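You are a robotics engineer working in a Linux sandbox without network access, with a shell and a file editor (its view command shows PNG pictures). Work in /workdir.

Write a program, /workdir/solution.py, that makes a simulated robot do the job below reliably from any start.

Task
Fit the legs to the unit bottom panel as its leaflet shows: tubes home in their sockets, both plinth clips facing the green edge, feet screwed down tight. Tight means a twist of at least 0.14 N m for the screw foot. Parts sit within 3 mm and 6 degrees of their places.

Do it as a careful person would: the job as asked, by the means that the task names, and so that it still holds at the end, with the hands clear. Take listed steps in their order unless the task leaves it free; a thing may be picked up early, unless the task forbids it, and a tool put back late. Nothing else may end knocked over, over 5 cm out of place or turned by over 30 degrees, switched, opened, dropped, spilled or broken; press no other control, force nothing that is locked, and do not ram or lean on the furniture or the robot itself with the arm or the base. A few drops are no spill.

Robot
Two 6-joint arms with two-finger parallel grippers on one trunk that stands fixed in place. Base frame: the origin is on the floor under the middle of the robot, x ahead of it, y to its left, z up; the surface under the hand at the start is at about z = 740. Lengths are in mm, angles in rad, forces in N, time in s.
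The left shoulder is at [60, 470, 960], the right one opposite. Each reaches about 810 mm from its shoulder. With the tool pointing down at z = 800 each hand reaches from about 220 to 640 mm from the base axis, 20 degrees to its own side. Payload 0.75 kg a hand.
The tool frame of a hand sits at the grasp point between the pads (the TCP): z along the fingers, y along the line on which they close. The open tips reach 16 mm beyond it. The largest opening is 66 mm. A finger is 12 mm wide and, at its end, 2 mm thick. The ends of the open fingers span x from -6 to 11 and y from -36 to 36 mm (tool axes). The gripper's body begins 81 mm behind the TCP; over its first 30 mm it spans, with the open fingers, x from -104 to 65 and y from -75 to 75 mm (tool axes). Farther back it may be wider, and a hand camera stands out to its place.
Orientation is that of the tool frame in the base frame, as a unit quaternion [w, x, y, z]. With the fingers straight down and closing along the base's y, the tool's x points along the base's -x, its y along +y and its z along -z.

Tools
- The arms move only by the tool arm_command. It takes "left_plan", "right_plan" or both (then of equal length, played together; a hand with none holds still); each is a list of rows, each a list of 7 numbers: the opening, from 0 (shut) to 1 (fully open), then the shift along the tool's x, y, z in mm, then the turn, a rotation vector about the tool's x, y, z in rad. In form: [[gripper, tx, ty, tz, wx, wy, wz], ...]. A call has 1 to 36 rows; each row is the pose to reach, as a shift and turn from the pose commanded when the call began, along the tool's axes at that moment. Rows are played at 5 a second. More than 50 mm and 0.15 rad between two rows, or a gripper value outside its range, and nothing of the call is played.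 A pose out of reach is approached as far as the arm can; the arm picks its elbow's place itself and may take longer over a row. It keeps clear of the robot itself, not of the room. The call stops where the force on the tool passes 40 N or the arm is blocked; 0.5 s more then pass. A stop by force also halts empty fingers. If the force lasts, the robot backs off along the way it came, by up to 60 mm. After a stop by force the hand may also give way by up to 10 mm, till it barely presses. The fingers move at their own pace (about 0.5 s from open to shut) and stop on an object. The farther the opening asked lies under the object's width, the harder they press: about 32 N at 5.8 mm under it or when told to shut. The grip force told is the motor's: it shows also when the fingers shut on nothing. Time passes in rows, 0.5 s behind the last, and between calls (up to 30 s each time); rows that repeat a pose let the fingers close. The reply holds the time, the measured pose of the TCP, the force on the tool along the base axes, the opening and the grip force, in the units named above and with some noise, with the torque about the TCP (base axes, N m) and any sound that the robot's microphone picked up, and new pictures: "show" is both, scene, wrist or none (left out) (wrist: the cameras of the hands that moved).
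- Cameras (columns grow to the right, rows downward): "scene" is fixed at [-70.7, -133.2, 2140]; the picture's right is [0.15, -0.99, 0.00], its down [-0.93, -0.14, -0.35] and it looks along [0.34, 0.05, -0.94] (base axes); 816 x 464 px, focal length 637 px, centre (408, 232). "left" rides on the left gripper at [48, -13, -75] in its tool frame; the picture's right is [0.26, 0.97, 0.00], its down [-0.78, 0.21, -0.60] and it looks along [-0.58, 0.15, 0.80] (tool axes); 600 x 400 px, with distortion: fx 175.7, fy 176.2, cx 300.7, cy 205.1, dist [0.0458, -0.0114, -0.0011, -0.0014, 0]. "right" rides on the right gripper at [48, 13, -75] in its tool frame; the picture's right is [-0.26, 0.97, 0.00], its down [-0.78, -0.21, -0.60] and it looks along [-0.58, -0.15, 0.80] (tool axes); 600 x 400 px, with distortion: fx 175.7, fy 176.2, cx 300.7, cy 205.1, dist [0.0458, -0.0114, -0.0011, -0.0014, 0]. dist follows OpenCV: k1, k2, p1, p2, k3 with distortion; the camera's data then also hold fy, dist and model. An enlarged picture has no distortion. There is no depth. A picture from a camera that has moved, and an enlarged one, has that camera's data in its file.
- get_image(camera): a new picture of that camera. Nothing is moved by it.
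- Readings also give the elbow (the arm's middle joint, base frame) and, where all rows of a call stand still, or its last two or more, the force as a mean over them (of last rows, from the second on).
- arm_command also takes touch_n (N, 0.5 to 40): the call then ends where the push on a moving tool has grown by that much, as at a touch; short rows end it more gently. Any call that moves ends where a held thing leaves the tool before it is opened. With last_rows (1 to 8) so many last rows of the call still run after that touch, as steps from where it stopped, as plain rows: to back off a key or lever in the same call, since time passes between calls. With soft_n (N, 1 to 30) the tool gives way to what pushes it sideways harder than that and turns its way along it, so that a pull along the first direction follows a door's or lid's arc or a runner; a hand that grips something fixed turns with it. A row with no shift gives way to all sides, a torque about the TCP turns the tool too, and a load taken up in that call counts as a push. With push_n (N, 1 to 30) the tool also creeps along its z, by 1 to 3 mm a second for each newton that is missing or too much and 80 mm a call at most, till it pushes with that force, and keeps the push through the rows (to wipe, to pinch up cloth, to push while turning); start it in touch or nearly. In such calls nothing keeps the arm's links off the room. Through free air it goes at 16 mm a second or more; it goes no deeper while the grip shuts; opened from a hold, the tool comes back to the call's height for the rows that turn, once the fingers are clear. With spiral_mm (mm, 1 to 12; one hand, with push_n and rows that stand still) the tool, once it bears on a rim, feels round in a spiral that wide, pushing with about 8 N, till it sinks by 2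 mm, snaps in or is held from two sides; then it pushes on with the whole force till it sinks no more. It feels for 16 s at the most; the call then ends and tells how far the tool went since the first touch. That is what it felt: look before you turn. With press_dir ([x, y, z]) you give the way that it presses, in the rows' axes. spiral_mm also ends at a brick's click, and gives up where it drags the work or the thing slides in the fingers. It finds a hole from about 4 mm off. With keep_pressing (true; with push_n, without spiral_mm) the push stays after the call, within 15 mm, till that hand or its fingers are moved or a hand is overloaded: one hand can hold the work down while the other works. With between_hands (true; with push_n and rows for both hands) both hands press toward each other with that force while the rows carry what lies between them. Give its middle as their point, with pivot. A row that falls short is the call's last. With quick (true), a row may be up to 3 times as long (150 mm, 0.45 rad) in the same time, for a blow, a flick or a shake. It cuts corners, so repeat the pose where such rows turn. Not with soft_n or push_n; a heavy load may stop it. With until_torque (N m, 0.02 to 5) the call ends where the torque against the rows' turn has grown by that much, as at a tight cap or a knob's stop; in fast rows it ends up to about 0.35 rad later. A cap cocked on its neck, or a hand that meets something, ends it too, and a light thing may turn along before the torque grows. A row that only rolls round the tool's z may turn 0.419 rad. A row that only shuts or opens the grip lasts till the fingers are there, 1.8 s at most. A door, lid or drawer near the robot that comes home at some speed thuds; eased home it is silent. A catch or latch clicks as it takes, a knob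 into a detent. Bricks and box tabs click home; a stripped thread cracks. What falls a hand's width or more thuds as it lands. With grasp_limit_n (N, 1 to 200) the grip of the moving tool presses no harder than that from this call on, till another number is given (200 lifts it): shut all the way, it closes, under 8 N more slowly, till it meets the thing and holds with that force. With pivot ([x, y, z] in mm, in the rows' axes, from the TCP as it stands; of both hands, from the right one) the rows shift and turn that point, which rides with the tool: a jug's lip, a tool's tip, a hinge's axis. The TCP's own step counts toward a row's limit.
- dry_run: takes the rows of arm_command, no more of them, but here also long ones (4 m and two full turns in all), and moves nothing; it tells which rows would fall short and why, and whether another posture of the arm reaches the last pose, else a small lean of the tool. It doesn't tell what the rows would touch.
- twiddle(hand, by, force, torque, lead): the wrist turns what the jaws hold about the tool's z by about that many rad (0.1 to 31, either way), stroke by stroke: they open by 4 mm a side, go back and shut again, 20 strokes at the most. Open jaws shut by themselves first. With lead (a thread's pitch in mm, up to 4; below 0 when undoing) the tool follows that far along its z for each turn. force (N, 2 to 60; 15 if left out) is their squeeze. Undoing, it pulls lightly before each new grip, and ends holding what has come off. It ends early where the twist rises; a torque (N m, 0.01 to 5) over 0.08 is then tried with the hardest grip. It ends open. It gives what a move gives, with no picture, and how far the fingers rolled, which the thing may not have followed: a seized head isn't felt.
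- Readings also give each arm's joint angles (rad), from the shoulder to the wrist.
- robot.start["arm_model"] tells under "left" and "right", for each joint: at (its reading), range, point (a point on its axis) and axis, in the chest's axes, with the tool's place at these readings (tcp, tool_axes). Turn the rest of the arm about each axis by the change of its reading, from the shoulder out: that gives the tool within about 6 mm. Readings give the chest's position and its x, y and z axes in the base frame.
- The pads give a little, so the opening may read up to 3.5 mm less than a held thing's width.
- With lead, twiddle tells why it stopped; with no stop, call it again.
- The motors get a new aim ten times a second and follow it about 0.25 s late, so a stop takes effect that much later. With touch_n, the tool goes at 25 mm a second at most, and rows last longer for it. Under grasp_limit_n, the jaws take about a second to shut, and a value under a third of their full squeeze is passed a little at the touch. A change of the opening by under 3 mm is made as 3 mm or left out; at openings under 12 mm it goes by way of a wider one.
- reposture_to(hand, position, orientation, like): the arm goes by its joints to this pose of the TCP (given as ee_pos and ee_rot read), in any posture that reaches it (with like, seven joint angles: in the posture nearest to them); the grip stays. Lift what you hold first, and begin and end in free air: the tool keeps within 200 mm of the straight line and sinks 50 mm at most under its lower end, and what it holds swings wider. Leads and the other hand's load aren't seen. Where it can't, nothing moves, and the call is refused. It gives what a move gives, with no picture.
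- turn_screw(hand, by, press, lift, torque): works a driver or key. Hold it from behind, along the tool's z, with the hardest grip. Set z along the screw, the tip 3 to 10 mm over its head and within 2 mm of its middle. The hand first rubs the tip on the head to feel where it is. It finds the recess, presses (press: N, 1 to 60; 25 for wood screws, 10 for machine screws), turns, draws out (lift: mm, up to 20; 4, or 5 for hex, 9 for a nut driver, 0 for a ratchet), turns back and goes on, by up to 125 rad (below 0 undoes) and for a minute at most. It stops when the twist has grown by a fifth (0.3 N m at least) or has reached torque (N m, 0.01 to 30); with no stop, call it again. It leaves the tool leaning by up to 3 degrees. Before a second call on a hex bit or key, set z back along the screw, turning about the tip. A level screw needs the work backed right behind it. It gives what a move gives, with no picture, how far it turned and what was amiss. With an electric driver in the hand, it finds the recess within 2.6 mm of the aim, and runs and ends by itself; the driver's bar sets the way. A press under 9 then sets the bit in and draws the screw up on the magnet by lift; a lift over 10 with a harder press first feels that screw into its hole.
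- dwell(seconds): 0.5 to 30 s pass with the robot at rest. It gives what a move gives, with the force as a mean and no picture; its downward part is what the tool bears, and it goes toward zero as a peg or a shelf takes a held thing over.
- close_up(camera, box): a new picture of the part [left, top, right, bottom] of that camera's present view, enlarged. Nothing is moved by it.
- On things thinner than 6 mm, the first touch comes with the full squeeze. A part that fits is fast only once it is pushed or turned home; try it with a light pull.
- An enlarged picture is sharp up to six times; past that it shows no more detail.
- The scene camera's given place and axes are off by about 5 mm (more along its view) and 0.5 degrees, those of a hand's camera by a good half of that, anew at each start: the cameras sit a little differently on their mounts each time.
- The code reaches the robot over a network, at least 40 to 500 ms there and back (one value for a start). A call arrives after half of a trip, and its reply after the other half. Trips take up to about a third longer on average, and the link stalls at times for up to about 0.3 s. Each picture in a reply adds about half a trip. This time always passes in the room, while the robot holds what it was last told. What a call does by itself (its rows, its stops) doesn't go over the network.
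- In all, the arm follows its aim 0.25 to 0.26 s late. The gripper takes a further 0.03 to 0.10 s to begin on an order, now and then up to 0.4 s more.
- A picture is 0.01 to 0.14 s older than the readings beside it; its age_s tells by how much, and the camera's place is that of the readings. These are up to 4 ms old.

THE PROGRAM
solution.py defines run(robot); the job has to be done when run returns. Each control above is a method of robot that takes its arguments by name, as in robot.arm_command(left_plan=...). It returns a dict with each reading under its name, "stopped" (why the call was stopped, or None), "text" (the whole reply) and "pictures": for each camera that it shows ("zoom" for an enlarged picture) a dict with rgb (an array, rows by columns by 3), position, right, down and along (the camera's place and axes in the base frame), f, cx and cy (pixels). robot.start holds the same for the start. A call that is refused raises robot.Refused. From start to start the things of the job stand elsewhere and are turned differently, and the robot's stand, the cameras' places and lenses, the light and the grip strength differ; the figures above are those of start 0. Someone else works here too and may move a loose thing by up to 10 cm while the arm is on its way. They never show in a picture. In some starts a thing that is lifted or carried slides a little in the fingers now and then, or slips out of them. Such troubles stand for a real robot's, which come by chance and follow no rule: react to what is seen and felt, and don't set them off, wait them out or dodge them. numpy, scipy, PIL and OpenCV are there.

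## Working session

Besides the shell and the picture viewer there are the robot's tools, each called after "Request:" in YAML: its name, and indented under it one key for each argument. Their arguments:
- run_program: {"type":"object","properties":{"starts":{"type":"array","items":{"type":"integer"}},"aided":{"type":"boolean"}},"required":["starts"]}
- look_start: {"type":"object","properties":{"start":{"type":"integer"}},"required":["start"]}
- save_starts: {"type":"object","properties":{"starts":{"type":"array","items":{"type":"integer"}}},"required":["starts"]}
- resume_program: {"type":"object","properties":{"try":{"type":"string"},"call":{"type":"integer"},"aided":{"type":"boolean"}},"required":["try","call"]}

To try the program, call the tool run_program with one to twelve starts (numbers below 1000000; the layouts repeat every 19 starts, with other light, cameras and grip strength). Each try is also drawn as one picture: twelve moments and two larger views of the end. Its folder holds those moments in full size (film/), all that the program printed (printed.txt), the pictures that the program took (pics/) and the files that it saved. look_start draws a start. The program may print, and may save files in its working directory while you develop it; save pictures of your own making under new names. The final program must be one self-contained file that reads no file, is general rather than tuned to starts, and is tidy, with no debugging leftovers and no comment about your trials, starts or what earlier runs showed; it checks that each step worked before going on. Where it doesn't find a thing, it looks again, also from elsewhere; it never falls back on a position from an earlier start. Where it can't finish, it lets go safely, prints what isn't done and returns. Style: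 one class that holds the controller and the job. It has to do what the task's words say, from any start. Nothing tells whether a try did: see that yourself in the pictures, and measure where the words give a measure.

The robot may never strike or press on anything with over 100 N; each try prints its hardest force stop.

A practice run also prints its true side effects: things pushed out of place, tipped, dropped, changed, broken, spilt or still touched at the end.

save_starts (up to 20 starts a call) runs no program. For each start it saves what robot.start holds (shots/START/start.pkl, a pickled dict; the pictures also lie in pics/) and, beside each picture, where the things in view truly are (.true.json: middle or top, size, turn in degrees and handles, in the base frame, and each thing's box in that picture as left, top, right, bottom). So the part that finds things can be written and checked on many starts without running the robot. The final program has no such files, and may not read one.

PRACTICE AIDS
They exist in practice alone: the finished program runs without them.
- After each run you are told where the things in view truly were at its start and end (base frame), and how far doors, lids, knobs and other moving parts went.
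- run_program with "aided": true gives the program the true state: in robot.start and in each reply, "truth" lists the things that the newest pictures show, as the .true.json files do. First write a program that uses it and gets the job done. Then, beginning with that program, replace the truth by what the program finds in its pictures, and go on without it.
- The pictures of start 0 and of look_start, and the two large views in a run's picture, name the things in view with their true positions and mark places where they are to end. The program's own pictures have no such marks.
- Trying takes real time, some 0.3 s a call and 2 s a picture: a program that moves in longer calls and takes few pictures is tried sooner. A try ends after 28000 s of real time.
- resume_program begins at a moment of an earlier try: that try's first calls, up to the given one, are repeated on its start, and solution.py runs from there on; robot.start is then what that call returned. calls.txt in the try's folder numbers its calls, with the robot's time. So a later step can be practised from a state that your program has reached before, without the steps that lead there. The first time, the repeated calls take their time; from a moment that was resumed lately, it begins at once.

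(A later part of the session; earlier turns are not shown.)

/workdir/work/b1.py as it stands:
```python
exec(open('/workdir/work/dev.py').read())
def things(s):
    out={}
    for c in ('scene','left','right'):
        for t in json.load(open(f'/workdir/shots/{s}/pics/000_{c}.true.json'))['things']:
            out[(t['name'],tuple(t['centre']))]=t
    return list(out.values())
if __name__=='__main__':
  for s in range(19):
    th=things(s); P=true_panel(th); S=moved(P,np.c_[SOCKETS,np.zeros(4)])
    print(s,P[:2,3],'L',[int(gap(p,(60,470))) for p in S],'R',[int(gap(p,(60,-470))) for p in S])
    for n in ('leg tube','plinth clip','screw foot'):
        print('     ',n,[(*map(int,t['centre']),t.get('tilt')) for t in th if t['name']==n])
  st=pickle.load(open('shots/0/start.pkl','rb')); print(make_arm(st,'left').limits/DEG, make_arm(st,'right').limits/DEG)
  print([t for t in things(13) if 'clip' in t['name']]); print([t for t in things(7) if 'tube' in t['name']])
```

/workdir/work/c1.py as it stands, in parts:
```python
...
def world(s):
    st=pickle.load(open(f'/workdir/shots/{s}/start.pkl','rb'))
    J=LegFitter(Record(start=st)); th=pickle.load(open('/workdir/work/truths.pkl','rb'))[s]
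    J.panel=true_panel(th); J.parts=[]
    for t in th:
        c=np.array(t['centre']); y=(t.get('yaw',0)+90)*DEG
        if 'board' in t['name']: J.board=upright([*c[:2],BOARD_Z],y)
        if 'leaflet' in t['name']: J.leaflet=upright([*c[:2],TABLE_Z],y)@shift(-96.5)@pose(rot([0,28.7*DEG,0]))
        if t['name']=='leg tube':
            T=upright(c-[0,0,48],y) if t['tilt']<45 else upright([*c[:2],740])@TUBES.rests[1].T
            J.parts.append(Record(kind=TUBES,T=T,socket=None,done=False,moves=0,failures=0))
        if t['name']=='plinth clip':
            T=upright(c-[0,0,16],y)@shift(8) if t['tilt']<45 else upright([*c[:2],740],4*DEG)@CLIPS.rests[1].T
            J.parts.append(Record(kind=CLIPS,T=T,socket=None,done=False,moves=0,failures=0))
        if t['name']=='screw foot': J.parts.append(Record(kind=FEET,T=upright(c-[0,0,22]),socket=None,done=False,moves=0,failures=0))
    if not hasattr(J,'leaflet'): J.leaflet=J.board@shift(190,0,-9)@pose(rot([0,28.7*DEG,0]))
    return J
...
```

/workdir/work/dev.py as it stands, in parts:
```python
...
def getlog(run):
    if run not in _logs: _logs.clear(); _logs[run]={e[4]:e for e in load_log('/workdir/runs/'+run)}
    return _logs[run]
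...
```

```bash
cd /workdir && sed -i "s/if not hasattr(J,'leaflet')/if J.leaflet is None/" work/c1.py && python3 work/c1.py 15 16 17 18 | cut -c1-170; sed -n '/BRING tube 3/,/#58 lower/p' runs/016_start13/log.txt | grep -v "other\|opening" | sed 's/  */ /g' | cut -c1-120; sed -n '/BRING tube 2/,/#175 lower/p' runs/016_start13/log.txt | grep -v "other\|opening" | sed 's/  */ /g' | cut -c1-120; python3 - <<'EOF'
exec(open('/workdir/work/dev.py').read())
lg=getlog('016_start13'); print([t for t in lg[32][2]['truth']][:2])
EOF
```

```text
15 2s t3:L40[10] t1:L20[4] t2:L20[3] t0:L20[4] c1:L-20[10] c0:L0[7] f2:R-20[24]>(-90,-35)>L10 f0:R60[18] f3:R40[9] f1:R20[4]
16 2s t3:L50[13] t1:L20[5] t2:L20[4] t0:L20[4] c1:L-20[12] c0:L0[6] f2:L40[9] f0:R60[18] f3:R40[8] f1:R10[3]
17 4s t3:L0[23]>(-90,35)>R40 t1:L30[6] t2:L20[4] t0:L20[4] c1:L0p[29]>(-90,0)>R20 c0:L0[7] f2:R-10[21]>(-90,-35)>L20 f0:R50[12] f3:R30[7] f1:R10[2]
18 2s t3:L0[24]>(-90,-35)>R40 t1:L20[4] t2:L20[3] t0:L20[4] c1:L20[12] c0:L0[11] f2:L40[16] f0:R60[19] f3:R40[8] f1:R20[4]
BRING tube 3
 MARK 20 t=33
 plan ('left', 'lean 29 w 34', 'cost 5.5', array([449.3, 486.6, 796.4]), '->', 3, None)
 #23 panel True 0.89/843 [-0.4 0.3 -1. 0.1 -0.3 0.1]
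 refit tube 0.92/453 [-1.8 -2.4 0.8 -0.9 0.7 0. ] err[-3.2 -0.7 0.2] tilt 0/0 yawerr -28.0
 settle [-0.5 -0.5 0. 0.3] -> 0 [-0.5 -0.5 0. 0.3]
 #29 panel True 0.84/135 [-0.2 -0.2 -0.1 0. -0. 0. ]
 hold 0.82/330 [-1.2 -2.9 1.4 -0.1 0.1 0. ] err[-2.8 -0.8 0.6] tilt 0/0 yawerr -28.0
 hex err[-4.2 -3.5 1.9] tilt 0/0 yawerr -0.3
 put #29
 #32 panel True 0.96/506 [ 0.7 -1. 2.7 -0. -0.1 -0.1]
 hold 0.78/304 [ 3.5 2. -7.9 3. -4.3 0. ] err[ 0.6 -0.8 -3.1] tilt 5/2 yawerr -2.5
 settle [-0.5 -0.9 -2.8 0.4] -> 1 [-0.2 -0. -0.1 0.2]
 #36 lower False [-0.5 -2.5 4.9 0.7] F [0.2 0.3 6.4]
 #39 panel True 0.93/442 [-0.5 0.8 0.3 0.1 0.1 -0. ]
 hold 0.77/325 [-0.3 -0.1 0. -0.1 0.1 -0. ] err[ 0.5 -0.4 -3. ] tilt 0/4 yawerr -1.4
 settle [ 0.3 1.5 -1.6 0.4] -> 1 [-0.3 -0. -0.9 0.4]
 #43 lower False [-0.7 -2.1 3.4 0.5] F [-2.2 2. 4.8]
 #46 panel True 0.93/448 [-0.7 0.8 0.1 0. 0. -0. ]
 hold 0.74/340 [-0.1 -0.1 -0. -0.1 0.1 -0. ] err[-0.2 -0.5 -2.5] tilt 0/5 yawerr -1.7
 settle [ 1.2 -0.8 0.3 0.3] -> 1 [ 0.2 0.4 -1.5 0.7]
 #50 lower False [-0.9 -2.5 4.5 0.4] F [-0.1 -0.9 5.2]
 #53 panel True 0.94/447 [-0.6 0.5 0.6 0. 0. 0. ]
 hold 0.68/350 [-0.1 -0.3 0.2 -0.1 0.1 -0. ] err[ 0.5 -1.1 -2.4] tilt 0/4 yawerr -1.5
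 settle [-1.3 1.1 -2.1 0.2] -> 3 [0.1 0.3 0.7 0.2]
 #58 lower False [ 1.4 -2.5 18.9 0.8] F [1.2 0.3 5.8]
BRING tube 3
 MARK 89 t=138
 plan ('left', 'lean 20 w 34', 'cost 5.0', array([487.2, 155. , 814.3]), '->', 3, None)
 #92 panel True 0.92/721 [ 0.3 -0.3 -0.1 -0. -0.1 0. ]
 refit tube 0.92/367 [ 0.6 0.4 0.6 -0.1 0. 0. ] err[-0. 0.8 -0. ] tilt 0/0 yawerr -1.4
 settle [-0.3 -0.2 0.3 0.4] -> 0 [-0.3 -0.2 0.3 0.4]
 #97 panel True 0.97/427 [-0.2 -0.2 0.2 -0. 0.1 -0.1]
 hold 0.86/379 [-2.7 -2.9 1.1 0.1 0.4 -0. ] err[-0. 0.8 0.2] tilt 0/1 yawerr -0.5
 hex err[-0. -1.4 0.9] tilt 0/1 yawerr 0.7
 put #97
 #100 panel True 0.91/445 [ 0.7 0. 0.4 0. -0. 0. ]
 hold 0.94/418 [ 0.1 0.2 -0.1 0. -0. 0. ] err[0.7 1. 0.2] tilt 0/0 yawerr 0.7
 settle [-0.4 -0.8 0.9 0.5] -> 3 [-2.4 0.9 -1.7 0.8]
 #105 lower False [ 0.6 -3.5 19.8 0.9] F [-1.7 0.6 6. ]
 #108 panel True 0.92/448 [ 0.2 0.1 0.1 0. 0. -0. ]
 hold 0.94/407 [-0.4 -0.6 0.1 -0.4 0.3 -0. ] err[0.4 0.4 0.2] tilt 0/0 yawerr 0.4
 settle [-0.1 -0.9 0.6 0.2] -> 1 [-0.5 0.1 -0.5 0.5]
 #112 lower True [-0.3 -2.5 1.5 0.5] F [-0.8 -0.2 2. ]
 #116 panel True 0.92/502 [ 0.3 0.3 0.1 -0. 0.1 0. ]
 refit tube 0.95/317 [-0.5 -0.5 0.5 -0.7 0.5 0. ] err[0.2 0.5 0.5] tilt 0/0 yawerr 0.6
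BRING tube 1
 MARK 116 t=164
 plan ('left', 'lean 20 w 34', 'cost 4.3', array([383.5, 498.5, 797. ]), '->', 1, None)
 #119 panel True 0.94/600 [-2. 0.5 -0.8 0. 0.1 -0.1]
 refit tube 0.90/370 [ 1.1 -0.9 -0.2 -0.5 -0.1 0. ] err[-3.1 -1. -0.2] tilt 0/0 yawerr 1.0
 settle [-0.7 0.3 -1.7 0.4] -> 0 [-0.7 0.3 -1.7 0.4]
 #124 panel True 0.90/539 [-0.1 -0.6 0.5 -0. -0. -0. ]
 hold 0.85/360 [ 1.9 -1.8 1.2 0.3 -0.9 0. ] err[-3. -1.2 0.1] tilt 1/1 yawerr 0.7
 hex err[-3.1 -3.2 0.8] tilt 1/1 yawerr -0.3
 put #124
 #127 panel True 0.89/730 [-0.1 -0.4 0.9 -0.2 0.1 -0.1]
 hold 0.81/378 [ 0.3 0.5 -0.5 0.2 -0.1 0. ] err[-0.1 -0.8 -0.2] tilt 0/1 yawerr -0.4
 settle [ 0.2 -0.7 0.2 0.1] -> 1 [-0.1 0.3 -1.3 0.2]
 #131 lower True [-0.8 -2.4 1.3 0.7] F [-1.4 1.1 2.8]
 #135 panel True 0.91/691 [ 0.1 0. 0.6 -0.1 0. -0. ]
 refit tube 0.94/337 [-0.8 -0.7 -0.2 -0.6 0.4 -0. ] err[ 0.3 -1. -0.2] tilt 0/0 yawerr -0.4
BRING tube 2
 MARK 135 t=188
 plan ('left', 'lean 20 w 34', 'cost 4.7', array([251.2, 348.8, 797.1]), '->', 2, None)
 #138 panel True 0.95/736 [-0.6 -0.3 1. -0.2 0.1 -0. ]
 refit tube 0.92/367 [ 1.8 -1.7 -0.7 -1. -0.9 0. ] err[-1.5 -1.1 -0.7] tilt 0/0 yawerr -4.0
 settle [-1.4 1. -1.3 0.3] -> 0 [-1.4 1. -1.3 0.3]
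 #143 panel True 0.95/616 [ 0.6 -0.9 1. -0.1 -0.1 -0.1]
 hold 0.80/385 [ 0.2 -4.6 1.6 -0.7 -1.6 0. ] err[-2.1 -1. -0.3] tilt 1/2 yawerr -3.9
 hex err[-3.6 -3.7 0.3] tilt 1/2 yawerr -0.1
 put #143
 #146 panel True 0.94/950 [ 0.1 -0.7 -0.2 -0.1 0. -0. ]
 hold 0.95/344 [-0. -0. -0.1 0. 0. 0. ] err[-1.4 1.2 0.4] tilt 0/1 yawerr 0.5
 settle [ 1.3 -0.7 0.6 0.4] -> 3 [-1. 0.5 -1.8 0.2]
 #151 lower False [ 0.4 -2.5 21.8 0.5] F [ 1. 0. 10.4]
 #154 panel True 0.92/887 [-0. 0.1 -0.1 -0. 0. -0. ]
 hold 0.93/323 [ 1. 2.8 0.3 2.6 -0.9 -0. ] err[-1.3 0.8 -0.4] tilt 3/3 yawerr 0.7
 settle [0.8 1.7 1.5 0.4] -> 3 [-0. 0.4 -0.4 0.2]
 #159 lower False [ 1.7 -3.6 22.4 1.1] F [ 0.4 0.6 10.6]
 #162 panel True 0.92/934 [-0. -0.1 0.1 -0.1 0. -0. ]
 hold 0.88/315 [ 0.4 0.7 0.1 0.5 -0.3 -0. ] err[-1.7 0.7 0.4] tilt 0/2 yawerr 1.5
 settle [ 1.7 -0.7 1.5 0.4] -> 3 [-3. 0.8 -2.8 1. ]
 #167 lower False [-1.9 -5.3 21.3 0.8] F [-0.4 0.6 14.6]
 #170 panel True 0.90/928 [-0.3 -0.4 -0.1 -0. 0. -0. ]
 hold 0.93/247 [ 3.7 6.3 1. 5.3 -3.2 -0. ] err[-0.5 1.1 0.1] tilt 6/7 yawerr 2.3
 settle [-1.8 1.3 -2.5 0.6] -> 3 [-0.3 -0.2 -0.5 0.7]
 #175 lower False [ 1.8 -3.4 22.3 1. ] F [ 2.8 -0.5 13.6]
 #178 panel True 0.91/1046 [ 0. 0.2 0. -0.1 0. 0. ]
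 hold 0.87/278 [ 0.3 0.5 -0.1 0.3 -0.2 0. ] err[-0.6 1.3 0.4] tilt 0/3 yawerr 2.6
 settle [1.3 0.3 1.4 0.5] -> 3 [-2.3 1. -1.4 0.9]
 #183 lower False [-0.6 -6. 21.3 1.2] F [ 0.6 0. 13. ]
 #186 panel True 0.88/1050 [ 0.3 -0.3 -0. -0.1 -0. 0. ]
 hold 0.97/176 [ 3.5 6.1 0.7 6.1 -3.5 -0. ] err[-0.8 1. -0.4] tilt 7/8 yawerr 3.4
 settle [-0.6 0.1 -0.5 0.1] -> 1 [-0.1 -0.1 -0.9 0.1]
 #189 lower False [ 1.3 -3.7 22.3 1.3] F [-2.5 0.7 12.8]
TROUBLE #190 the tube does not go on
RECOVER
 #193 panel True 0.86/276 [-0.3 -0.6 0.1 -0. -0. -0. ]
 put #193
 #196 panel True 0.93/495 [-0.5 -0. -0.5 -0.2 -0. 0.1]
 hold 1.00/233 [ 1.4 1.9 -0.4 2. -1.5 -0. ] err[-0.9 0.3 0.2] tilt 2/3 yawerr 2.8
 settle [ 0.4 -0.2 -0.4 0.4] -> 0 [ 0.4 -0.2 -0.4 0.4]
 #198 lower True [ 0.4 -0.5 1.4 0.2] F [-0.3 -0.5 3.6]
 #202 panel True 0.94/778 [-0.1 0.1 -0.4 0. 0. -0. ]
 refit tube 0.93/415 [ 1.7 1.5 -0. -0.6 0.3 -0. ] err[-0.7 -0.1 -0. ] tilt 0/0 yawerr 2.6
BRING tube 2
 MARK 202 t=259
 plan ('left', 'lean 20 w 34', 'cost 4.1', array([485.3, 157.4, 815. ]), '->', 2, None)
 #205 panel True 0.93/607 [ 0.2 -0.5 0.1 -0.1 0. -0. ]
 refit tube 0.88/368 [ 0.8 0.6 0.1 0.1 -0.3 0. ] err[-0.5 0.7 0.1] tilt 0/0 yawerr 2.6
 settle [-0.5 -0.3 0.7 0.5] -> 0 [-0.5 -0.3 0.7 0.5]
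 #210 panel True 0.97/378 [-0.1 -0.4 -0.1 0. 0. -0. ]
 hold 0.88/357 [-1. -3.7 1.1 -0.2 0.4 -0. ] err[0. 1.3 0.8] tilt 0/0 yawerr 3.6
 hex err[-0.2 -1. 1.5] tilt 0/0 yawerr 0.9
 put #210
 #213 panel True 0.92/790 [ 0.2 0.5 -0.1 -0.1 0.1 -0.1]
 hold 0.94/367 [-0.1 0.1 -0.1 0. 0. 0. ] err[-1.4 0.9 -0.2] tilt 0/0 yawerr 0.9
 settle [-0.1 0.1 -0.5 0.2] -> 0 [-0.1 0.1 -0.5 0.2]
 #216 lower True [-0.7 -3.2 0.9 0.4] F [ 2.6 -1.8 9.1]
 #220 panel True 0.95/1071 [ 0.1 -0.1 0.1 -0.2 -0.1 0. ]
 refit tube 0.94/326 [ 0.4 -0.7 -0. -0.5 0.1 -0. ] err[-0.9 0.2 -0. ] tilt 0/0 yawerr 0.7
BRING tube 0
 MARK 220 t=277
 plan ('left', 'lean 20 w 34', 'cost 5.0', array([268.8, 511.6, 796.6]), '->', 0, None)
 #223 panel True 0.95/650 [-1. 0.6 -0.9 0.1 0.1 -0.1]
 refit tube 0.88/357 [-1.3 -2.6 0.2 -1.2 -0.1 0. ] err[-2.6 -2.1 -0.1] tilt 0/0 yawerr -25.0
 settle [-0.4 0.1 -1.9 0.3] -> 0 [-0.4 0.1 -1.9 0.3]
 #228 panel True 1.00/291 [-0.2 0. 0.1 0. -0. -0.1]
 hold 0.94/344 [ -2.6 -0.5 -33. 0.1 1.7 -0. ] err[-3.3 -2.1 -0.6] tilt 1/2 yawerr -15.2
 hex err[-4.4 -4.9 0.2] tilt 1/2 yawerr 1.3
 put #228
 #231 panel True 0.89/760 [ 0.4 -0.6 0.6 -0.2 0.1 0. ]
 hold 0.98/330 [-0.1 0. -0. 0. 0. -0. ] err[-1.6 -0.7 -0.4] tilt 0/0 yawerr 0.7
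 settle [ 1.2 0.1 -0.7 0.1] -> 3 [ 1.2 -1.2 0.5 0.7]
 #236 lower False [ 4.1 -5.6 22.2 1.5] F [-2.5 4.2 14.5]
 #239 panel True 0.93/776 [-0. 0.1 0.7 -0.1 0.1 -0. ]
 hold 0.93/333 [ 0.5 1. 0.2 0.6 -0.3 -0. ] err[-1.8 -0.6 -0.3] tilt 0/2 yawerr 0.8
 settle [ 3.4 -2.6 2. 0.7] -> 3 [ 1.2 -0.7 0.2 0.8]
 #244 lower False [ 1.9 -5.9 21.3 1.2] F [-3.6 2.8 13.6]
 #247 panel True 0.89/759 [ 0.3 -0.3 0.3 -0. 0. 0. ]
 hold 0.99/348 [ 2. 5.2 0.6 3.2 -1.2 -0. ] err[-1. -0.1 -0.8] tilt 3/4 yawerr 1.2
 settle [ 2.3 -0.6 1.3 0.4] -> 3 [ 0.2 1.1 -0.7 0.7]
 #252 lower False [-0.6 -6.5 21.2 1. ] F [-1.7 0.5 15.9]
 #255 panel True 0.86/771 [-0.2 -0.1 0.4 -0. 0. 0. ]
 hold 0.99/382 [ 3.7 6.9 1. 4.3 -2.2 0. ] err[-1.2 -0.7 -0.4] tilt 5/5 yawerr 1.6
 settle [-0.6 0.1 0.8 0.3] -> 0 [-0.6 0.1 0.8 0.3]
 #258 panel True 0.90/791 [-0.1 -0.4 -0.2 -0.1 0.1 -0. ]
 hold 0.99/381 [-0. 0.5 -0.2 0.2 -0.1 0. ] err[-1.1 -0.1 -0.3] tilt 0/1 yawerr 1.8
 settle [ 1.4 -0.3 -0.2 0.4] -> 3 [ 2.6 -1.1 -0. 0.7]
 #263 lower False [ 4.6 -6.3 22.2 1.8] F [-0.9 2.5 15.7]
 #266 panel True 0.87/839 [-0. -0.3 -0. -0.1 0. 0. ]
 hold 0.95/392 [ 0.8 1.4 0.2 0.8 -0.5 -0. ] err[-1.8 -0.4 -0.3] tilt 1/2 yawerr 1.7
 settle [ 3.9 -1.6 1.3 0.8] -> 2 [-0. 0.1 -1.1 0.4]
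 #270 lower False [-1. -6.6 21.7 1. ] F [-2.4 0.9 14.6]
TROUBLE #271 the tube does not go on
RECOVER
 #274 panel True 0.85/248 [-0.7 -0.6 -0.2 0. -0. 0. ]
 put #274
 #277 panel True 0.91/463 [ 0.7 -0.5 0.1 -0.1 0.2 0. ]
 hold 0.98/488 [ 3.5 6.9 0.4 4.4 -2.2 -0. ] err[-0.6 1.1 0.7] tilt 4/4 yawerr 1.1
 settle [1.9 0.2 2.1 0.5] -> 1 [-1.4 -0.4 -1.7 0.3]
 #280 lower True [ 0.6 -1.3 2. 0.2] F [-0.1 0.8 5.4]
 #284 panel True 0.92/481 [ 0. -0.3 0.3 -0. 0.1 0. ]
 refit tube 0.93/457 [-1.2 -0.9 0.3 -0.6 0.3 -0. ] err[0.9 1. 0.3] tilt 0/0 yawerr 0.6
BRING tube 0
 MARK 284 t=346
 plan ('left', 'lean 20 w 34', 'cost 4.3', array([484.7, 118.9, 815.3]), '->', 0, None)
 #287 panel True 0.92/518 [-0.1 -0. 0.2 0.1 0.1 0. ]
 refit tube 0.93/375 [0.1 0.6 0.2 0.2 0.2 0. ] err[0.3 1. 0.4] tilt 0/0 yawerr 0.6
 settle [-0.7 -1.4 1.7 0.3] -> 0 [-0.7 -1.4 1.7 0.3]
 #292 panel True 0.91/525 [-0.3 0.1 0.2 -0. 0.1 -0.1]
 hold 0.91/426 [-0.7 -1.5 0.9 0. 0. -0. ] err[-0.6 1.2 0.8] tilt 0/0 yawerr 0.8
 hex err[-0.3 0.5 1.4] tilt 0/0 yawerr -0.1
 put #292
 #295 panel True 0.90/664 [-0.6 -1.2 1.4 -0.2 0.2 -0.1]
 hold 0.91/420 [ 0.1 -0. -0.5 -0.1 0. -0. ] err[-0.9 1.1 -0.5] tilt 0/0 yawerr 4.5
 settle [ 0.5 -0.5 -0. 0.3] -> 1 [-0.3 0.5 -0.8 0.3]
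 #299 lower True [0. 1.1 0.5 0.6] F [0.2 1.2 5.7]
 #303 panel True 0.86/670 [-0.2 -0.1 1.2 -0. 0. 0. ]
 refit tube 0.95/317 [-1.3 -1.2 -1. -0.1 0.3 -0. ] err[-0.3 0.6 -1. ] tilt 0/0 yawerr 3.6
BRING clip 1
 MARK 303 t=366
 plan ('left', 'lean 90 w 43', 'cost 34.6', array([578.4, 407.4, 769.2]), '->', None, array([422.2, 490.1, 776.9]))
 #306 panel False 0.00/0 [0. 0. 0. 0. 0. 0.]
 refit clip 0.75/254 [-2.5 -1.1 0.6 -1. 0.4 -2.7] err[-2.7 2.3 1.9] tilt 89/90
 settle [-0.1 -1.8 0.7 0.2] -> 0 [-0.1 -1.8 0.7 0.2]
 #312 panel False 0.00/0 [0. 0. 0. 0. 0. 0.]
 hold 0.62/299 [ 1.5 -0.5 -0.1 -0.4 0. 3.2] err[-3. 1.3 3.9] tilt 90/91
 put #312
 #315 panel False 0.00/0 [0. 0. 0. 0. 0. 0.]
 hold 0.70/335 [-0. -0. -0.1 0. -0. -0. ] err[-2.4 0.1 3.5] tilt 90/90
 settle [-0.1 0.8 -0.5 0.3] -> 0 [-0.1 0.8 -0.5 0.3]
 #317 lower True [0.4 0.2 1.3 0.2] F [1. 0.4 9.5]
 #321 panel False 0.00/0 [0. 0. 0. 0. 0. 0.]
 refit clip 0.80/240 [ 2.1 2.6 -0.9 1.1 1.7 0.6] err[-3.5 -0.6 5.5] tilt 88/90
 MARK 321 t=391
 plan ('left', 'lean 40 w 43', 'cost 18.3', array([424.2, 489.1, 779.5]), '->', 1, None)
 #324 panel True 0.96/232 [-0.8 1.2 -1.4 0.1 0. -0.1]
 refit clip 0.84/652 [-0.5 0.8 0.5 -0.1 -0.4 -1. ] err[-2.4 -0.5 4.9] tilt 88/90
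 settle [1.5 0.1 0.5 0.3] -> 0 [1.5 0.1 0.5 0.3]
 #329 panel True 0.97/209 [-0.3 -0.1 0.3 -0.1 -0. -0.1]
 hold 0.77/652 [ 0.1 -0.7 -2. 0.1 -0.6 -0. ] err[-2.6 -1.3 5.4] tilt 89/90
 put #329
 #333 panel True 0.95/227 [-0.4 -0.3 0.7 0. 0.1 0.2]
 hold 0.84/651 [-1. -0.2 -0.1 -0. 0.7 3.7] err[5.2 0.7 0. ] tilt 0/0 yawerr 0.1
 refit tube 0.94/361 [ 0.8 1. 0.9 0.6 0.1 -0. ] err[ 0.4 -0. 0.7] tilt 0/0 yawerr -0.3
 settle [1. 0.3 1.8 0.4] -> 3 [-0.7 1.2 -0.7 0.7]
 #339 lower True [-1.7 -1.6 1.4 0.5] F [ 4. -5. 6.2]
 #343 panel True 0.92/503 [ 0.8 -0.1 0.6 0. 0.2 -0.2]
 refit clip 0.85/308 [ 1. 0.3 0.3 -0.7 1. 0.6] err[ 4.4 -0. 0.4] tilt 1/0 yawerr 0.2
BRING clip 0
 MARK 343 t=425
 plan ('left', 'lean 0 w 43', 'cost 10.0', array([308. , 427.4, 765.5]), '->', 0, None)
 #346 panel True 0.98/315 [-0.8 0.1 0.2 -0.1 0. -0.1]
 refit clip 0.92/598 [-1.1 0.1 0.3 0.6 0.7 0.1] err[-3.9 -2.4 0.9] tilt 0/0 yawerr 0.0
 settle [-1.4 1. -1.7 0.6] -> 0 [-1.4 1. -1.7 0.6]
 #351 panel True 0.96/113 [-0.8 -0.4 0.8 -0.1 -0. -0.1]
 hold 0.73/720 [ 3.7 -1.5 1.8 -1.9 -3. 2. ] err[-3.3 -2. 0.7] tilt 2/3 yawerr 0.3
 put #351
 #354 panel True 0.85/757 [-1.8 0.2 1.5 0. -0.1 0. ]
 hold 0.84/641 [-0. -0. -0. -0. 0. 0.] err[ 2.2 0.4 -0.4] tilt 0/1 yawerr 0.3
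 refit tube 0.96/133 [ 0.1 0.2 0.6 -0.1 0. -0. ] err[-0.3 0.4 -0.5] tilt 0/0 yawerr 3.6
 settle [ 0. 0. -0.2 0.3] -> 0 [ 0. 0. -0.2 0.3]
 #357 lower True [-1. -1.1 1. 0.2] F [-0.1 0.9 8.5]
 #361 panel True 0.92/762 [ 0.3 -0.2 0.7 -0.1 0.1 -0. ]
 refit clip 0.90/278 [-1.7 -0.2 0.4 -0.8 0.4 -0. ] err[1.5 0.3 0.5] tilt 0/0 yawerr 0.5
BRING foot 2
 MARK 361 t=449
 plan ('left', 'lean 20 w 52', 'cost 7.3', array([ 274.8, -142.4, 771.4]), '->', 2, None)
 #364 panel True 0.96/147 [ 1. 0.2 0.7 0. -0.1 -0. ]
 refit foot 0.88/280 [-1.9 1.8 2. 1.4 1.5 -0. ] err[ 0.4 -0.6 2.4] tilt 1/2
 settle [-0.3 0.7 1.5 0.3] -> 0 [-0.3 0.7 1.5 0.3]
 #369 panel False 0.95/35 [-0.1 0.2 0.1 0. -0. 0. ]
 hold 0.72/282 [ 3.5 -4.9 0.3 -3.2 -2.5 0. ] err[ 1.6 -1.8 1.3] tilt 2/2
 put #369
 #372 panel True 0.94/461 [-0.6 0.4 -0.4 0. 0.1 0. ]
 hold 0.69/246 [-0.2 0.5 -0.3 0.3 0.1 -0. ] err[-1.4 0.4 -1. ] tilt 0/2
 refit tube 0.81/160 [-0. 0.6 0.4 -0. -0.2 0. ] err[-1. 0.9 0.3] tilt 0/0 yawerr 0.6
 settle [ 0.2 -1.5 -0.3 0.2] -> 3 [ 1.2 -0.3 1.4 0.8]
 #377 lower False [ 4.3 -0.4 12.8 1.2] F [1.4 1.1 8. ]
 #380 panel True 0.95/439 [-0.2 0. -0.1 -0.1 0. 0. ]
 hold 0.68/250 [-0.3 0.4 -0.1 0.6 0.2 0. ] err[-1.3 0.2 -1.2] tilt 0/2
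 refit tube 0.81/111 [-0. -0.2 0. 0.1 -0. 0. ] err[-1.1 0.6 0.4] tilt 0/0 yawerr 0.6
 settle [ 1.9 -0.2 2.2 0.6] -> 1 [ 0. -0.5 -1.1 0.4]
 #384 lower True [-0.9 -1.2 -0.6 0.3] F [-1.7 -0.2 3.1]
 #388 panel True 0.93/760 [-0.2 0.2 -0.3 -0.1 -0. -0. ]
 refit foot 0.81/248 [ 0.3 1.9 0.3 3. -0. 0. ] err[-0.9 1.7 0.2] tilt 3/0
MARK 388 t=480
TIGHTEN 2
 window left lean 0 335
 #391 panel True 0.90/407 [ 0.2 -0.3 -0.3 0.1 -0. 0. ]
 refit foot 0.73/206 [ 0.1 0.6 -1. 1.4 0.1 0. ] err[-0.8 1.8 -0.8] tilt 4/0
 settle [ 0.3 -1.2 -0.3 0.5] -> 0 [ 0.3 -1.2 -0.3 0.5]
 #397 stroke 330 True F [-1.8 -0.9 0.6] M [ -7. -12. 5.] t 501.8
 settle [-1.1 0.4 -1.6 0.5] -> 1 [-0.6 0. -1.4 0.4]
 #406 stroke 330 True F [ 2.1 -2.5 1.9] M [-14. 16. 15.] t 514.5
 settle [-0.3 0.4 0.4 0.4] -> 0 [-0.3 0.4 0.4 0.4]
 #414 stroke 330 True F [-0.9 -1.6 -0.2] M [-27. 8. 10.] t 527.1
< truncated lines 264-677 >
... err[-1.3 0.2 -1.2] tilt 0/2
 refit tube 0.81/111 [-0. -0.2 0. 0.1 -0. 0. ] err[-1.1 0.6 0.4] tilt 0/0 yawerr 0.6
 settle [ 1.9 -0.2 2.2 0.6] -> 1 [ 0. -0.5 -1.1 0.4]
 #384 lower True [-0.9 -1.2 -0.6 0.3] F [-1.7 -0.2 3.1]
 #388 panel True 0.93/760 [-0.2 0.2 -0.3 -0.1 -0. -0. ]
 refit foot 0.81/248 [ 0.3 1.9 0.3 3. -0. 0. ] err[-0.9 1.7 0.2] tilt 3/0
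MARK 388 t=480
TIGHTEN 2
 window left lean 0 335
 #391 panel True 0.90/407 [ 0.2 -0.3 -0.3 0.1 -0. 0. ]
 refit foot 0.73/206 [ 0.1 0.6 -1. 1.4 0.1 0. ] err[-0.8 1.8 -0.8] tilt 4/0
 settle [ 0.3 -1.2 -0.3 0.5] -> 0 [ 0.3 -1.2 -0.3 0.5]
 #397 stroke 330 True F [-1.8 -0.9 0.6] M [ -7. -12. 5.] t 501.8
 settle [-1.1 0.4 -1.6 0.5] -> 1 [-0.6 0. -1.4 0.4]
 #406 stroke 330 True F [ 2.1 -2.5 1.9] M [-14. 16. 15.] t 514.5
 settle [-0.3 0.4 0.4 0.4] -> 0 [-0.3 0.4 0.4 0.4]
 #414 stroke 330 True F [-0.9 -1.6 -0.2] M [-27. 8. 10.] t 527.1
 settle [ 0. -0. 2.9 0.3] -> 2 [-0.1 -0.2 -1.1 0.5]
 #424 stroke 330 True F [-2.3 0.2 0.1] M [-17. -18. 10.] t 540.4
 settle [-0.6 0.7 0.9 1.2] -> 1 [-0.7 0.4 0.9 0.9]
 #431 STOPPED stopped in row 7 (left hand): the torque grew by the amount asked; the commanded pose is now the measured 
 #431 stroke 146 False F [ 1.8 -1.2 -0.1] M [ 5. 10. -9.] t 550.9
 settle [ 0.6 -2.5 1.1 1.2] -> 2 [ 0.1 0.9 -0.3 0.6]
 #437 STOPPED stopped in row 3 (left hand): the torque grew by the amount asked; the commanded pose is now the measured 
 #437 stroke 23 False F [ 0.5 -0.1 1. ] M [ 4. 4. -33.] t 558.9
 #442 panel True 0.93/712 [ 0.1 -0.6 0.1 0.1 0.1 -0.1]
 refit foot 0.84/197 [-0.5 0.6 1.2 0.3 1.9 -0. ] err[-0.4 2. 1.2] tilt 5/0
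BRING foot 0
 MARK 442 t=562
 plan ('right', 'lean 59 w 52', 'cost 17.1', array([ 374.9, -276.6, 771.9]), '->', 0, None)
 #446 panel True 0.59/601 [-1.1 -1.6 -2.7 -0.2 0. -0.1]
 refit foot 0.78/326 [-5.1 -0.3 -5.5 -1.3 -0. 0. ] err[-0.6 -0.8 -4.6] tilt 1/0
 settle [-0.8 -1.3 -1.9 0.2] -> 0 [-0.8 -1.3 -1.9 0.2]
 #451 panel False 0.31/309 [-1.5 0.3 0.1 0. -0.1 0.1]
 hold 0.78/226 [ 0.8 2.4 4.7 -1.3 3. 0. ] err[-2.8 0.3 -0.9] tilt 4/5
 put #451
 #454 panel False 0.98/25 [ 1.2 -4.4 -0.8 -0.2 -0.1 -0.5]
 hold 0.78/247 [ 0.1 0. -0.1 0. 0. -0. ] err[ 1.3 -1.5 -0.5] tilt 0/1
TROUBLE #454 the panel is not where it was
RECOVER
 #457 panel True 0.91/217 [-0.7 1.7 1.1 0.3 0.1 0.4]
 put #457
 #460 panel True 0.81/813 [-7.9 0.3 -3.7 -0.4 1. 1.6]
 hold 0.79/249 [ 0. -0.1 -0.2 -0.1 0. 0. ] err[-0.3 -2.9 0.5] tilt 1/1
 settle [0.7 0.7 1.7 0.6] -> 0 [0.7 0.7 1.7 0.6]
 #462 lower True [-0.1 0.8 0.8 0.2] F [ -1.6 -10.1 3.3]
 #466 panel True 0.78/759 [-1.5 1.6 -0.1 0.3 0.5 0.7]
 refit foot 0.72/314 [-2.9 0.7 -0.7 0.8 0.9 0. ] err[ 0.4 -1.6 -0.7] tilt 1/0
BRING foot 0
 MARK 466 t=602
 plan ('left', 'lean 0 w 52', 'cost 1.0', array([349.9, 121.6, 788.3]), '->', 0, None)
 #470 panel True 0.85/576 [ 1.2 -0.4 0.5 -0. -0.1 -0.3]
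 refit foot 0.81/228 [-1.7 0.2 0.4 0.3 0.4 -0. ] err[-0.1 -0.1 -0.3] tilt 1/0
 settle [ 2.1 -3. 1.3 0.2] -> 2 [-0.5 1. -3. 0.4]
 #477 panel True 0.86/460 [ 0.3 -0.1 0.3 -0.1 0. -0.4]
 hold 0.75/240 [ 0.1 1.2 1. -0.5 -1.5 -0. ] err[-0.5 -0.6 -0.9] tilt 0/0
 put #477
 #480 panel True 0.93/593 [ 0.4 0.4 0.3 0. 0. -0.1]
 hold 0.68/227 [-0.1 -0.1 -0. -0. 0. -0. ] err[-0.5 -0.2 -1.9] tilt 0/1
 refit tube 0.00/0 [0. 0. 0. 0. 0. 0.] err[-0.8 0.1 -0.5] tilt 0/0 yawerr 3.9
TROUBLE #480 the tube does not show
RECOVER
 #483 panel True 0.89/248 [ 0.2 -0.1 -0.2 0. -0. -0.2]
 put #483
 #486 panel True 0.92/499 [ 0.1 -0.4 0.5 -0.2 0. -0.1]
 hold 0.80/242 [ 0.1 -0. -0. -0. -0. -0. ] err[ 0.2 0.2 -0.5] tilt 0/1
 settle [ 1.6 -0.2 0.7 0.2] -> 0 [ 1.6 -0.2 0.7 0.2]
 #488 lower True [ 0.8 -0.1 -0.1 0.2] F [ 0.2 -1.1 1.8]
 #492 panel True 0.89/552 [-0.1 0.3 -0.1 -0. 0. 0. ]
 refit foot 0.81/262 [-1.2 -3.7 -0.1 -3.5 -0.8 0. ] err[-0.7 0.6 -0.2] tilt 3/0
BRING foot 0
 MARK 492 t=634
 plan ('left', 'lean 0 w 52', 'cost 1.1', array([393.6, 122. , 788.8]), '->', 0, None)
 #495 panel True 0.87/559 [-0.1 0.3 -0. -0. 0. -0. ]
 refit foot 0.86/244 [-0.2 -0.4 -0.3 -0.7 0.2 0. ] err[-0.7 0.7 -0.5] tilt 4/0
 settle [0.6 0.9 1.1 0.4] -> 0 [0.6 0.9 1.1 0.4]
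 #500 panel True 0.91/526 [-0. -0.4 0.2 -0.1 -0. -0. ]
 hold 0.81/228 [-0.5 4.4 0.3 5.5 0. 0. ] err[-0.5 0.3 -0.4] tilt 1/2
 put #500
 #503 panel True 0.88/639 [ 0.3 0.2 0.4 0. -0. -0. ]
 hold 0.74/215 [ 0.1 -0.2 0. -0. -0. -0. ] err[-0.7 0.1 -1. ] tilt 0/2
 refit tube 0.00/0 [0. 0. 0. 0. 0. 0.] err[-0.3 0.4 -0.5] tilt 0/0 yawerr 3.6
TROUBLE #503 the tube does not show
RECOVER
 #506 panel True 0.85/251 [ 0.1 0.1 -0.1 0. -0. 0.1]
 put #506
 #509 panel True 0.86/611 [ 0. -0.5 0.5 -0.2 0. -0. ]
 hold 0.75/230 [-0. -0.1 0. 0. 0. 0. ] err[-0.6 0.3 -0.8] tilt 0/2
 settle [ 3.4 0.1 -0.2 0.5] -> 1 [-1.6 1.4 -0.2 1. ]
 #512 lower True [ 0.5 1.2 -0.1 0.2] F [ 1.5 -0.4 5.9]
 #516 panel True 0.88/740 [-0. 0.2 0.3 -0.1 -0.1 -0. ]
 refit foot 0.85/192 [-2.3 -2.2 0.7 0.3 0.4 -0. ] err[-1.1 -0.2 0.7] tilt 0/0
BRING foot 0
 MARK 516 t=658
 plan ('left', 'lean 0 w 52', 'cost 1.0', array([304.3, 123.2, 789.7]), '->', 0, None)
 #519 panel True 0.89/735 [ 0.1 -0.2 -0. -0. -0. 0. ]
 refit foot 0.79/234 [-0.2 0.4 -0.5 0.5 0. 0. ] err[-0.8 -0.2 0.2] tilt 0/0
 settle [-0.1 0.8 1.6 0.4] -> 0 [-0.1 0.8 1.6 0.4]
 #524 panel True 0.85/602 [-0.2 -0.4 0.4 -0.1 -0. 0. ]
 hold 0.80/244 [ 0.3 0.2 0.4 -2.7 -2.4 -0. ] err[-1.2 -0.1 0.3] tilt 2/1
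 put #524
 #527 panel True 0.93/720 [ 0.1 0.2 0.3 -0.1 0.1 -0. ]
 hold 0.80/235 [ 0. 0. -0. -0. -0. -0.] err[-2.2 0.2 -0.6] tilt 0/3
 refit tube 0.00/0 [0. 0. 0. 0. 0. 0.] err[-0.3 0.4 -0.5] tilt 0/0 yawerr 3.6
TROUBLE #527 the tube does not show
RECOVER
 #530 panel True 0.88/246 [ 0. -0. -0.2 0. -0. 0.1]
 put #530
 #533 panel True 0.92/516 [-0.2 -0.6 0.2 -0.2 0. -0.1]
 hold 0.83/244 [ 0. -0. 0. -0. -0. 0.] err[-1.2 0.5 -0.5] tilt 0/3
 settle [1. 0.2 0.5 0.2] -> 0 [1. 0.2 0.5 0.2]
 #535 lower True [ 0.7 -0.1 0.4 0.1] F [ 2. -0.4 5.3]
 #539 panel True 0.89/553 [ 0. 0.4 0.1 -0. 0. 0. ]
 refit foot 0.84/270 [-1.9 -1.3 0.2 -3.3 -1.1 0. ] err[-1.2 0.7 0.1] tilt 3/0
BRING foot 0
 MARK 539 t=680
 plan ('left', 'lean 0 w 52', 'cost 1.1', array([396. , 121. , 789.1]), '->', 0, None)
 #542 panel True 0.89/469 [-0. 0.2 -0. -0. -0. -0.1]
 refit foot 0.87/236 [ 0.3 -0.1 -0.6 -0.3 -0.6 -0. ] err[-1.2 0.5 -0.5] tilt 4/0
 settle [ 0.3 -0.8 1.3 0.6] -> 0 [ 0.3 -0.8 1.3 0.6]
 #547 panel True 0.93/444 [ 0.1 -0.6 -0. -0.1 0.1 0. ]
 hold 0.82/220 [-1.2 3. 0.4 4.3 0.5 0. ] err[-0.1 0.5 -0.7] tilt 1/1
 put #547
 #550 panel True 0.91/521 [ 0.1 0.2 0.4 0. 0. -0. ]
 hold 0.71/210 [ 0.1 -0.2 -0. -0. -0. -0. ] err[-1.2 -0.2 -1.1] tilt 0/0
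 refit tube 0.00/0 [0. 0. 0. 0. 0. 0.] err[-0.3 0.5 -0.5] tilt 0/0 yawerr 3.5
TROUBLE #550 the tube does not show
RECOVER
 #553 panel True 0.87/248 [ 0. 0.3 -0.3 0. -0. 0.1]
 put #553
 #556 panel True 0.87/612 [-0. -0.8 0.2 -0.2 -0. -0.1]
 hold 0.81/222 [ 0.1 -0.2 -0. -0. -0. -0. ] err[-0.5 -0.4 -0.2] tilt 0/1
 settle [ 1.8 1.1 -1.2 0.3] -> 0 [ 1.8 1.1 -1.2 0.3]
 #558 lower True [ 2. 0.3 -0.2 0.1] F [2.4 0.3 5.3]
 #562 panel True 0.88/742 [ 0.2 0.5 0.3 0. -0.1 -0. ]
 refit foot 0.84/234 [-1.8 -2.3 -0.3 -3.3 -1.6 0. ] err[-1.3 -0.2 -0.4] tilt 3/0
BRING foot 0
 MARK 562 t=704
 plan ('left', 'lean 0 w 52', 'cost 0.9', array([305.8, 122.2, 788.6]), '->', 0, None)
 #565 panel True 0.89/734 [-0.1 0.1 0. -0. -0. -0. ]
 refit foot 0.80/252 [ 0.4 -0.6 0.3 -0.6 -0.5 0. ] err[-1.6 -0.1 -0. ] tilt 4/0
 settle [0.4 0.3 0.6 0.5] -> 0 [0.4 0.3 0.6 0.5]
 #570 panel True 0.86/624 [-0. -0.5 0.6 -0.1 -0.1 -0. ]
 hold 0.71/234 [ 0.4 0.3 1.3 1.5 -2.2 -0. ] err[-0.8 0.6 0.2] tilt 5/1
 put #570
 #573 panel True 0.90/698 [0.5 0.6 0.1 0. 0.1 0. ]
 hold 0.80/217 [-0. -0.1 -0.2 -0.1 -0. -0. ] err[-2.1 1.3 0. ] tilt 0/4
 refit tube 0.62/10 [ 0.2 0.3 0.3 -0.5 -0.7 -0. ] err[ 0. -0.3 -0.1] tilt 0/0 yawerr 3.6
 settle [-0.9 0.5 -1.8 0.3] -> 1 [0.1 0.1 1.1 0.6]
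 #577 lower True [-0.3 -0.5 1.6 0.1] F [-0.5 0.2 6.9]
 #581 panel True 0.92/769 [ 0.3 0.3 0.2 -0.1 -0. 0. ]
 refit foot 0.84/222 [ 0.8 -1.3 -0.3 0.7 0.3 0. ] err[-1.2 -0.1 -0.3] tilt 0/0
MARK 581 t=723
TIGHTEN 0
 window left lean 0 340
 #584 panel True 0.92/781 [ 0.1 -0.2 -0.1 -0. 0. -0. ]
 refit foot 0.80/227 [ 0.1 -0.3 0.2 -0.4 -0.1 -0. ] err[-1.3 -0. -0.1] tilt 0/0
 settle [ 0.2 0.4 -1. 0.3] -> 0 [ 0.2 0.4 -1. 0.3]
 #590 stroke 335 True F [-0.1 -1.7 0.1] M [-21. -1. 9.] t 743.9
 settle [-0.4 1.6 0.4 0.4] -> 1 [ 0.5 -0.8 0.4 0.7]
 #599 stroke 335 True F [-1.4 0.1 0.1] M [-18. -10. 8.] t 757.0
 settle [-1.3 0.3 2. 0.5] -> 1 [1.1 0.2 1.1 0.4]
 #608 stroke 335 True F [-0.2 -2.2 0.8] M [ 2. 13. 11.] t 770.0
 settle [ 0.7 -0.1 2.6 0.9] -> 2 [-0.1 -1.3 0.8 0.5]
 #618 stroke 335 True F [ 0.8 -2.5 0.7] M [-7. 7. 15.] t 783.0
 settle [-1.5 0.9 0.7 0.6] -> 1 [-0.9 0.1 0.7 0.4]
 #625 STOPPED stopped in row 6 (left hand): the torque grew by the amount asked; the commanded pose is now the measured 
 #625 stroke 117 False F [1.2 0.7 1.3] M [ 18. 8. -34.] t 793.0
 settle [ 1.1 -1. 0.9 1.4] -> 2 [-0.9 1. -2.1 0.6]
 #631 STOPPED stopped in row 3 (left hand): the torque grew by the amount asked; the commanded pose is now the measured 
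 #631 stroke 42 False F [0.4 0.1 0.3] M [ 7. 8. -14.] t 800.6
 settle [-0.5 0.8 -1.3 0.7] -> 0 [-0.5 0.8 -1.3 0.7]
 #635 STOPPED stopped in row 3 (left hand): the torque grew by the amount asked; the commanded pose is now the measured 
 #635 stroke 24 False F [-0.3 0. 1.5] M [ 1. 10. -29.] t 805.2
 #640 panel True 0.83/414 [-0.4 -1.1 0.4 0. 0. 0.1]
 refit foot 0.76/204 [-1.1 -1.3 -0.3 -2.3 -0.7 -0. ] err[-0.5 0.9 -0.4] tilt 2/0
BRING foot 3
 MARK 640 t=809
 plan ('right', 'lean 29 w 52', 'cost 5.2', array([ 506.2, -134.9, 765.3]), '->', 3, None)
 #644 panel True 0.95/77 [-2.3 -1.3 -0.7 -0.1 0.1 -0.1]
 refit foot 0.63/243 [-2. -2.1 2.9 -0. -0.8 0. ] err[ 3.1 -1.1 -2.8] tilt 1/0
 settle [1. 0.4 0.4 0.7] -> 0 [1. 0.4 0.4 0.7]
 #649 panel False 0.00/0 [0. 0. 0. 0. 0. 0.]
 hold 0.59/275 [-3.5 -1.7 4.6 0.6 0.2 -0. ] err[-0.5 -1.9 1.5] tilt 1/0
 put #649
 #652 panel True 0.88/556 [ 1.9 0.9 1. 0.2 -0.2 0.2]
 hold 0.63/263 [ 0. -1.1 -2.5 -0.6 1.9 0. ] err[ 1.9 -0.7 -0.9] tilt 1/1
 refit tube 0.87/220 [ 1.2 -0.2 -1.7 0.9 -0.6 0. ] err[ 1.1 0.5 -1.2] tilt 0/0 yawerr 0.5
 settle [-1. 0.2 -2.7 0.2] -> 2 [-0.5 -0. -0.3 0.1]
 #657 lower True [1.9 0.1 2.1 0.5] F [0.3 0.3 2.2]
 #661 panel True 0.86/517 [0.5 0.4 2. 0.3 0. 0.2]
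 refit foot 0.65/222 [ 0.4 1.2 -1.2 0.9 -0.2 0. ] err[ 0.9 1.3 -1.3] tilt 0/0
MARK 661 t=837
TIGHTEN 3
 window left lean 25 120
 #665 panel True 0.96/241 [-0. 1.8 0.5 0.1 0. -0. ]
 refit foot 0.81/248 [ 0.3 2.1 1.8 1.3 -0.9 0. ] err[-0.4 2. 0.6] tilt 2/0
 settle [6.5 2.6 2. 0.9] -> 2 [-0.5 -0.4 -1. 0.2]
 #670 stroke 115 True F [-10.4 8.1 -3.1] M [ 3. -10. 12.] t 859.3
 settle [ 1.1 -0.5 8.7 0.9] -> 2 [-0.5 0.1 -2.2 0.7]
 #676 stroke 115 True F [-7.8 7.4 -0.1] M [ -1. -46. 19.] t 871.8
 settle [-1.2 0.8 -3.1 0.8] -> 1 [ 0.2 0.5 -0.5 0.5]
 #681 stroke 115 True F [-9.9 7.1 -1.5] M [ -2. -21. 14.] t 883.7
 settle [-0.2 0.2 0.1 0.4] -> 0 [-0.2 0.2 0.1 0.4]
 #685 stroke 115 True F [-8.6 7.5 -1.1] M [ -6. -21. 14.] t 895.5
 settle [-0.2 0.1 0.5 0.3] -> 0 [-0.2 0.1 0.5 0.3]
 #689 stroke 115 True F [-7.7 7.3 -1.7] M [ -4. -21. 15.] t 906.5
 settle [-0.3 0.3 0.5 0.3] -> 0 [-0.3 0.3 0.5 0.3]
 #693 stroke 115 True F [-8.8 6.2 -1.6] M [ -9. -23. 15.] t 917.5
 settle [ 0. -0.1 0.3 0.2] -> 0 [ 0. -0.1 0.3 0.2]
 #697 stroke 115 True F [-8.3 6.2 -2.7] M [ -8. -26. 11.] t 928.5
 settle [-0.3 0. 0.8 0.2] -> 0 [-0.3 0. 0.8 0.2]
 #701 stroke 115 True F [-8.9 7.1 -1. ] M [ -3. -22. 14.] t 939.7
 settle [0. 0.9 0.8 0.4] -> 0 [0. 0.9 0.8 0.4]
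 #705 stroke 115 True F [-9.5 6.8 -2.2] M [ -7. -24. 12.] t 951.4
 settle [ 0.2 0.2 -0.3 0.2] -> 0 [ 0.2 0.2 -0.3 0.2]
 #709 stroke 115 True F [-9.1 6.9 -2.2] M [ -8. -22. 13.] t 962.2
 settle [-0. -0.2 0.6 0.2] -> 0 [-0. -0.2 0.6 0.2]
 #713 stroke 115 True F [-9.1 6.6 -1.8] M [ -2. -17. 10.] t 973.4
 settle [ 0. -1.3 0.5 0.4] -> 0 [ 0. -1.3 0.5 0.4]
 #717 stroke 115 True F [-9.1 7.6 -1.5] M [ 0. -14. 10.] t 984.7
 settle [-0. -0.2 0.4 0.2] -> 0 [-0. -0.2 0.4 0.2]
 #721 STOPPED stopped in row 15 (left hand): the torque grew by the amount asked; the commanded pose is now the measured
 #721 stroke 93 False F [ 6.5 -6.5 2.2] M [ 4. 10. -13.] t 995.7
 settle [-5.8 -2.4 5.6 1.4] -> 2 [ 1.2 0.3 -0.7 0.1]
 #727 STOPPED stopped in row 4 (left hand): the torque grew by the amount asked; the commanded pose is now the measured 
 #727 stroke 17 False F [-6. 8.1 -2. ] M [-16. 0. -4.] t 1005.1
 #732 panel True 0.91/530 [-0. 1.2 0.4 -0.1 0.1 -0.1]
 refit foot 0.79/235 [-1.1 -1.3 -0.2 0.6 0.2 0. ] err[ 0.2 0.2 -0.1] tilt 2/0
BRING foot 1
 MARK 732 t=1009
 plan ('right', 'lean 10 w 52', 'cost 2.7', array([ 262. , -262.4, 766.8]), '->', 1, None)
 #736 panel False 0.99/46 [-0. 3.2 5.8 0.5 -0.3 0.1]
 refit foot 0.84/264 [-6.1 5.9 4.1 1.8 2.4 0. ] err[-0.6 -0.4 -0.2] tilt 2/0
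 settle [ 1.3 -1.2 -2.3 0.3] -> 1 [-0.4 -0.1 0.1 0.5]
 #742 panel False 0.00/0 [0. 0. 0. 0. 0. 0.]
 hold 0.71/212 [ 2.7 -0.6 -1.4 2.7 -6.3 -0. ] err[-0.2 -2.9 -1.7] tilt 4/0
 put #742
 #745 panel True 0.92/1136 [-0.4 1.1 0.2 0.2 0.2 -0. ]
 hold 0.74/233 [-0.2 0.1 -0. -0. -0. -0. ] err[-0.5 1.1 -3.1] tilt 0/3
 refit tube 0.82/68 [ 0.1 0. -1. 0.1 -0.3 -0. ] err[ 0. -1. -0.4] tilt 0/0 yawerr 0.5
 settle [-0.5 1.1 3. 0.8] -> 3 [ 0.5 -1. -1.8 0.3]
 #751 lower True [1. 1. 2.8 0.4] F [0.6 0.6 2.1]
 #755 panel True 0.87/957 [-0.3 0.5 1.2 0.2 0. 0.1]
 refit foot 0.85/247 [ 0.2 -0.3 -2.4 -0.3 -0.7 0. ] err[ 0.5 0. -2.4] tilt 0/0
MARK 755 t=1039
TIGHTEN 1
 window right lean 0 340
 #758 panel True 0.88/881 [-0.4 -0.4 -1.5 0.2 0.2 -0.1]
 refit foot 0.79/229 [-0.4 0.3 0.9 -0.6 -0.1 0. ] err[ 0.1 -0.5 -1.5] tilt 1/0
 settle [ 1.4 0.7 -6.8 0.5] -> 2 [ 0.6 -0.7 1.2 0.4]
 #766 stroke 335 True F [ 4.3 9.7 -0.3] M [-8. 15. 10.] t 1061.7
 settle [-0.4 -1. 5.4 1.1] -> 2 [-0.4 -2.1 -3.9 0.6]
 #776 stroke 335 True F [-2. -2.8 0.6] M [2. 6. 8.] t 1075.2
 settle [ 1.5 -2.8 -3.6 1.3] -> 1 [ 0.2 1.2 -1.2 0.9]
 #785 stroke 335 True F [ 2.8 4.3 -0.6] M [-12. 12. 8.] t 1087.7
 settle [0.6 0.8 4.3 0.9] -> 1 [0.9 1. 1.4 0.8]
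 #794 stroke 335 True F [ 1.2 3.5 -0.8] M [-12. 1. 6.] t 1100.2
 settle [-1.8 1.2 3.9 0.6] -> 2 [ 0.1 0.2 -2.6 1. ]
 #802 STOPPED stopped in row 6 (right hand): the torque grew by the amount asked; the commanded pose is now the measured
 #802 stroke 131 False F [-1.7 -3. 0. ] M [ 9. 1. -3.] t 1111.1
 settle [-3. -2.3 -4.8 0.4] -> 2 [ 0.2 -0.1 0.7 0.2]
 #808 STOPPED stopped in row 3 (right hand): the torque grew by the amount asked; the commanded pose is now the measured
 #808 stroke 11 False F [-2.6 -3.9 -1.5] M [ -3. 8. -32.] t 1118.7
 #813 panel True 0.90/443 [-1.9 2.9 0.2 0.1 0. -0.2]
 refit foot 0.73/217 [ 0.8 -0. -1.7 -3.1 -1.7 0. ] err[-1.4 -0.6 -1.7] tilt 4/0
END calls 815 pics 235 t 1131.2 cpu 100
MARK 815 t=1131
[{'name': 'unit bottom panel', 'centre': [397.0, 113.0, 773.0], 'size': [300.0, 251.0, 48.0], 'yaw': -91.0, 'tilt': 0, 'foot_top_z': [749.0, 797.0]}, {'name': 'leg tube', 'centre': [271.0, 507.0, 797.0], 'size': [34.0, 34.0, 96.0], 'yaw': -65.0, 'tilt': 0, 'foot_top_z': [749.0, 845.0]}]
```

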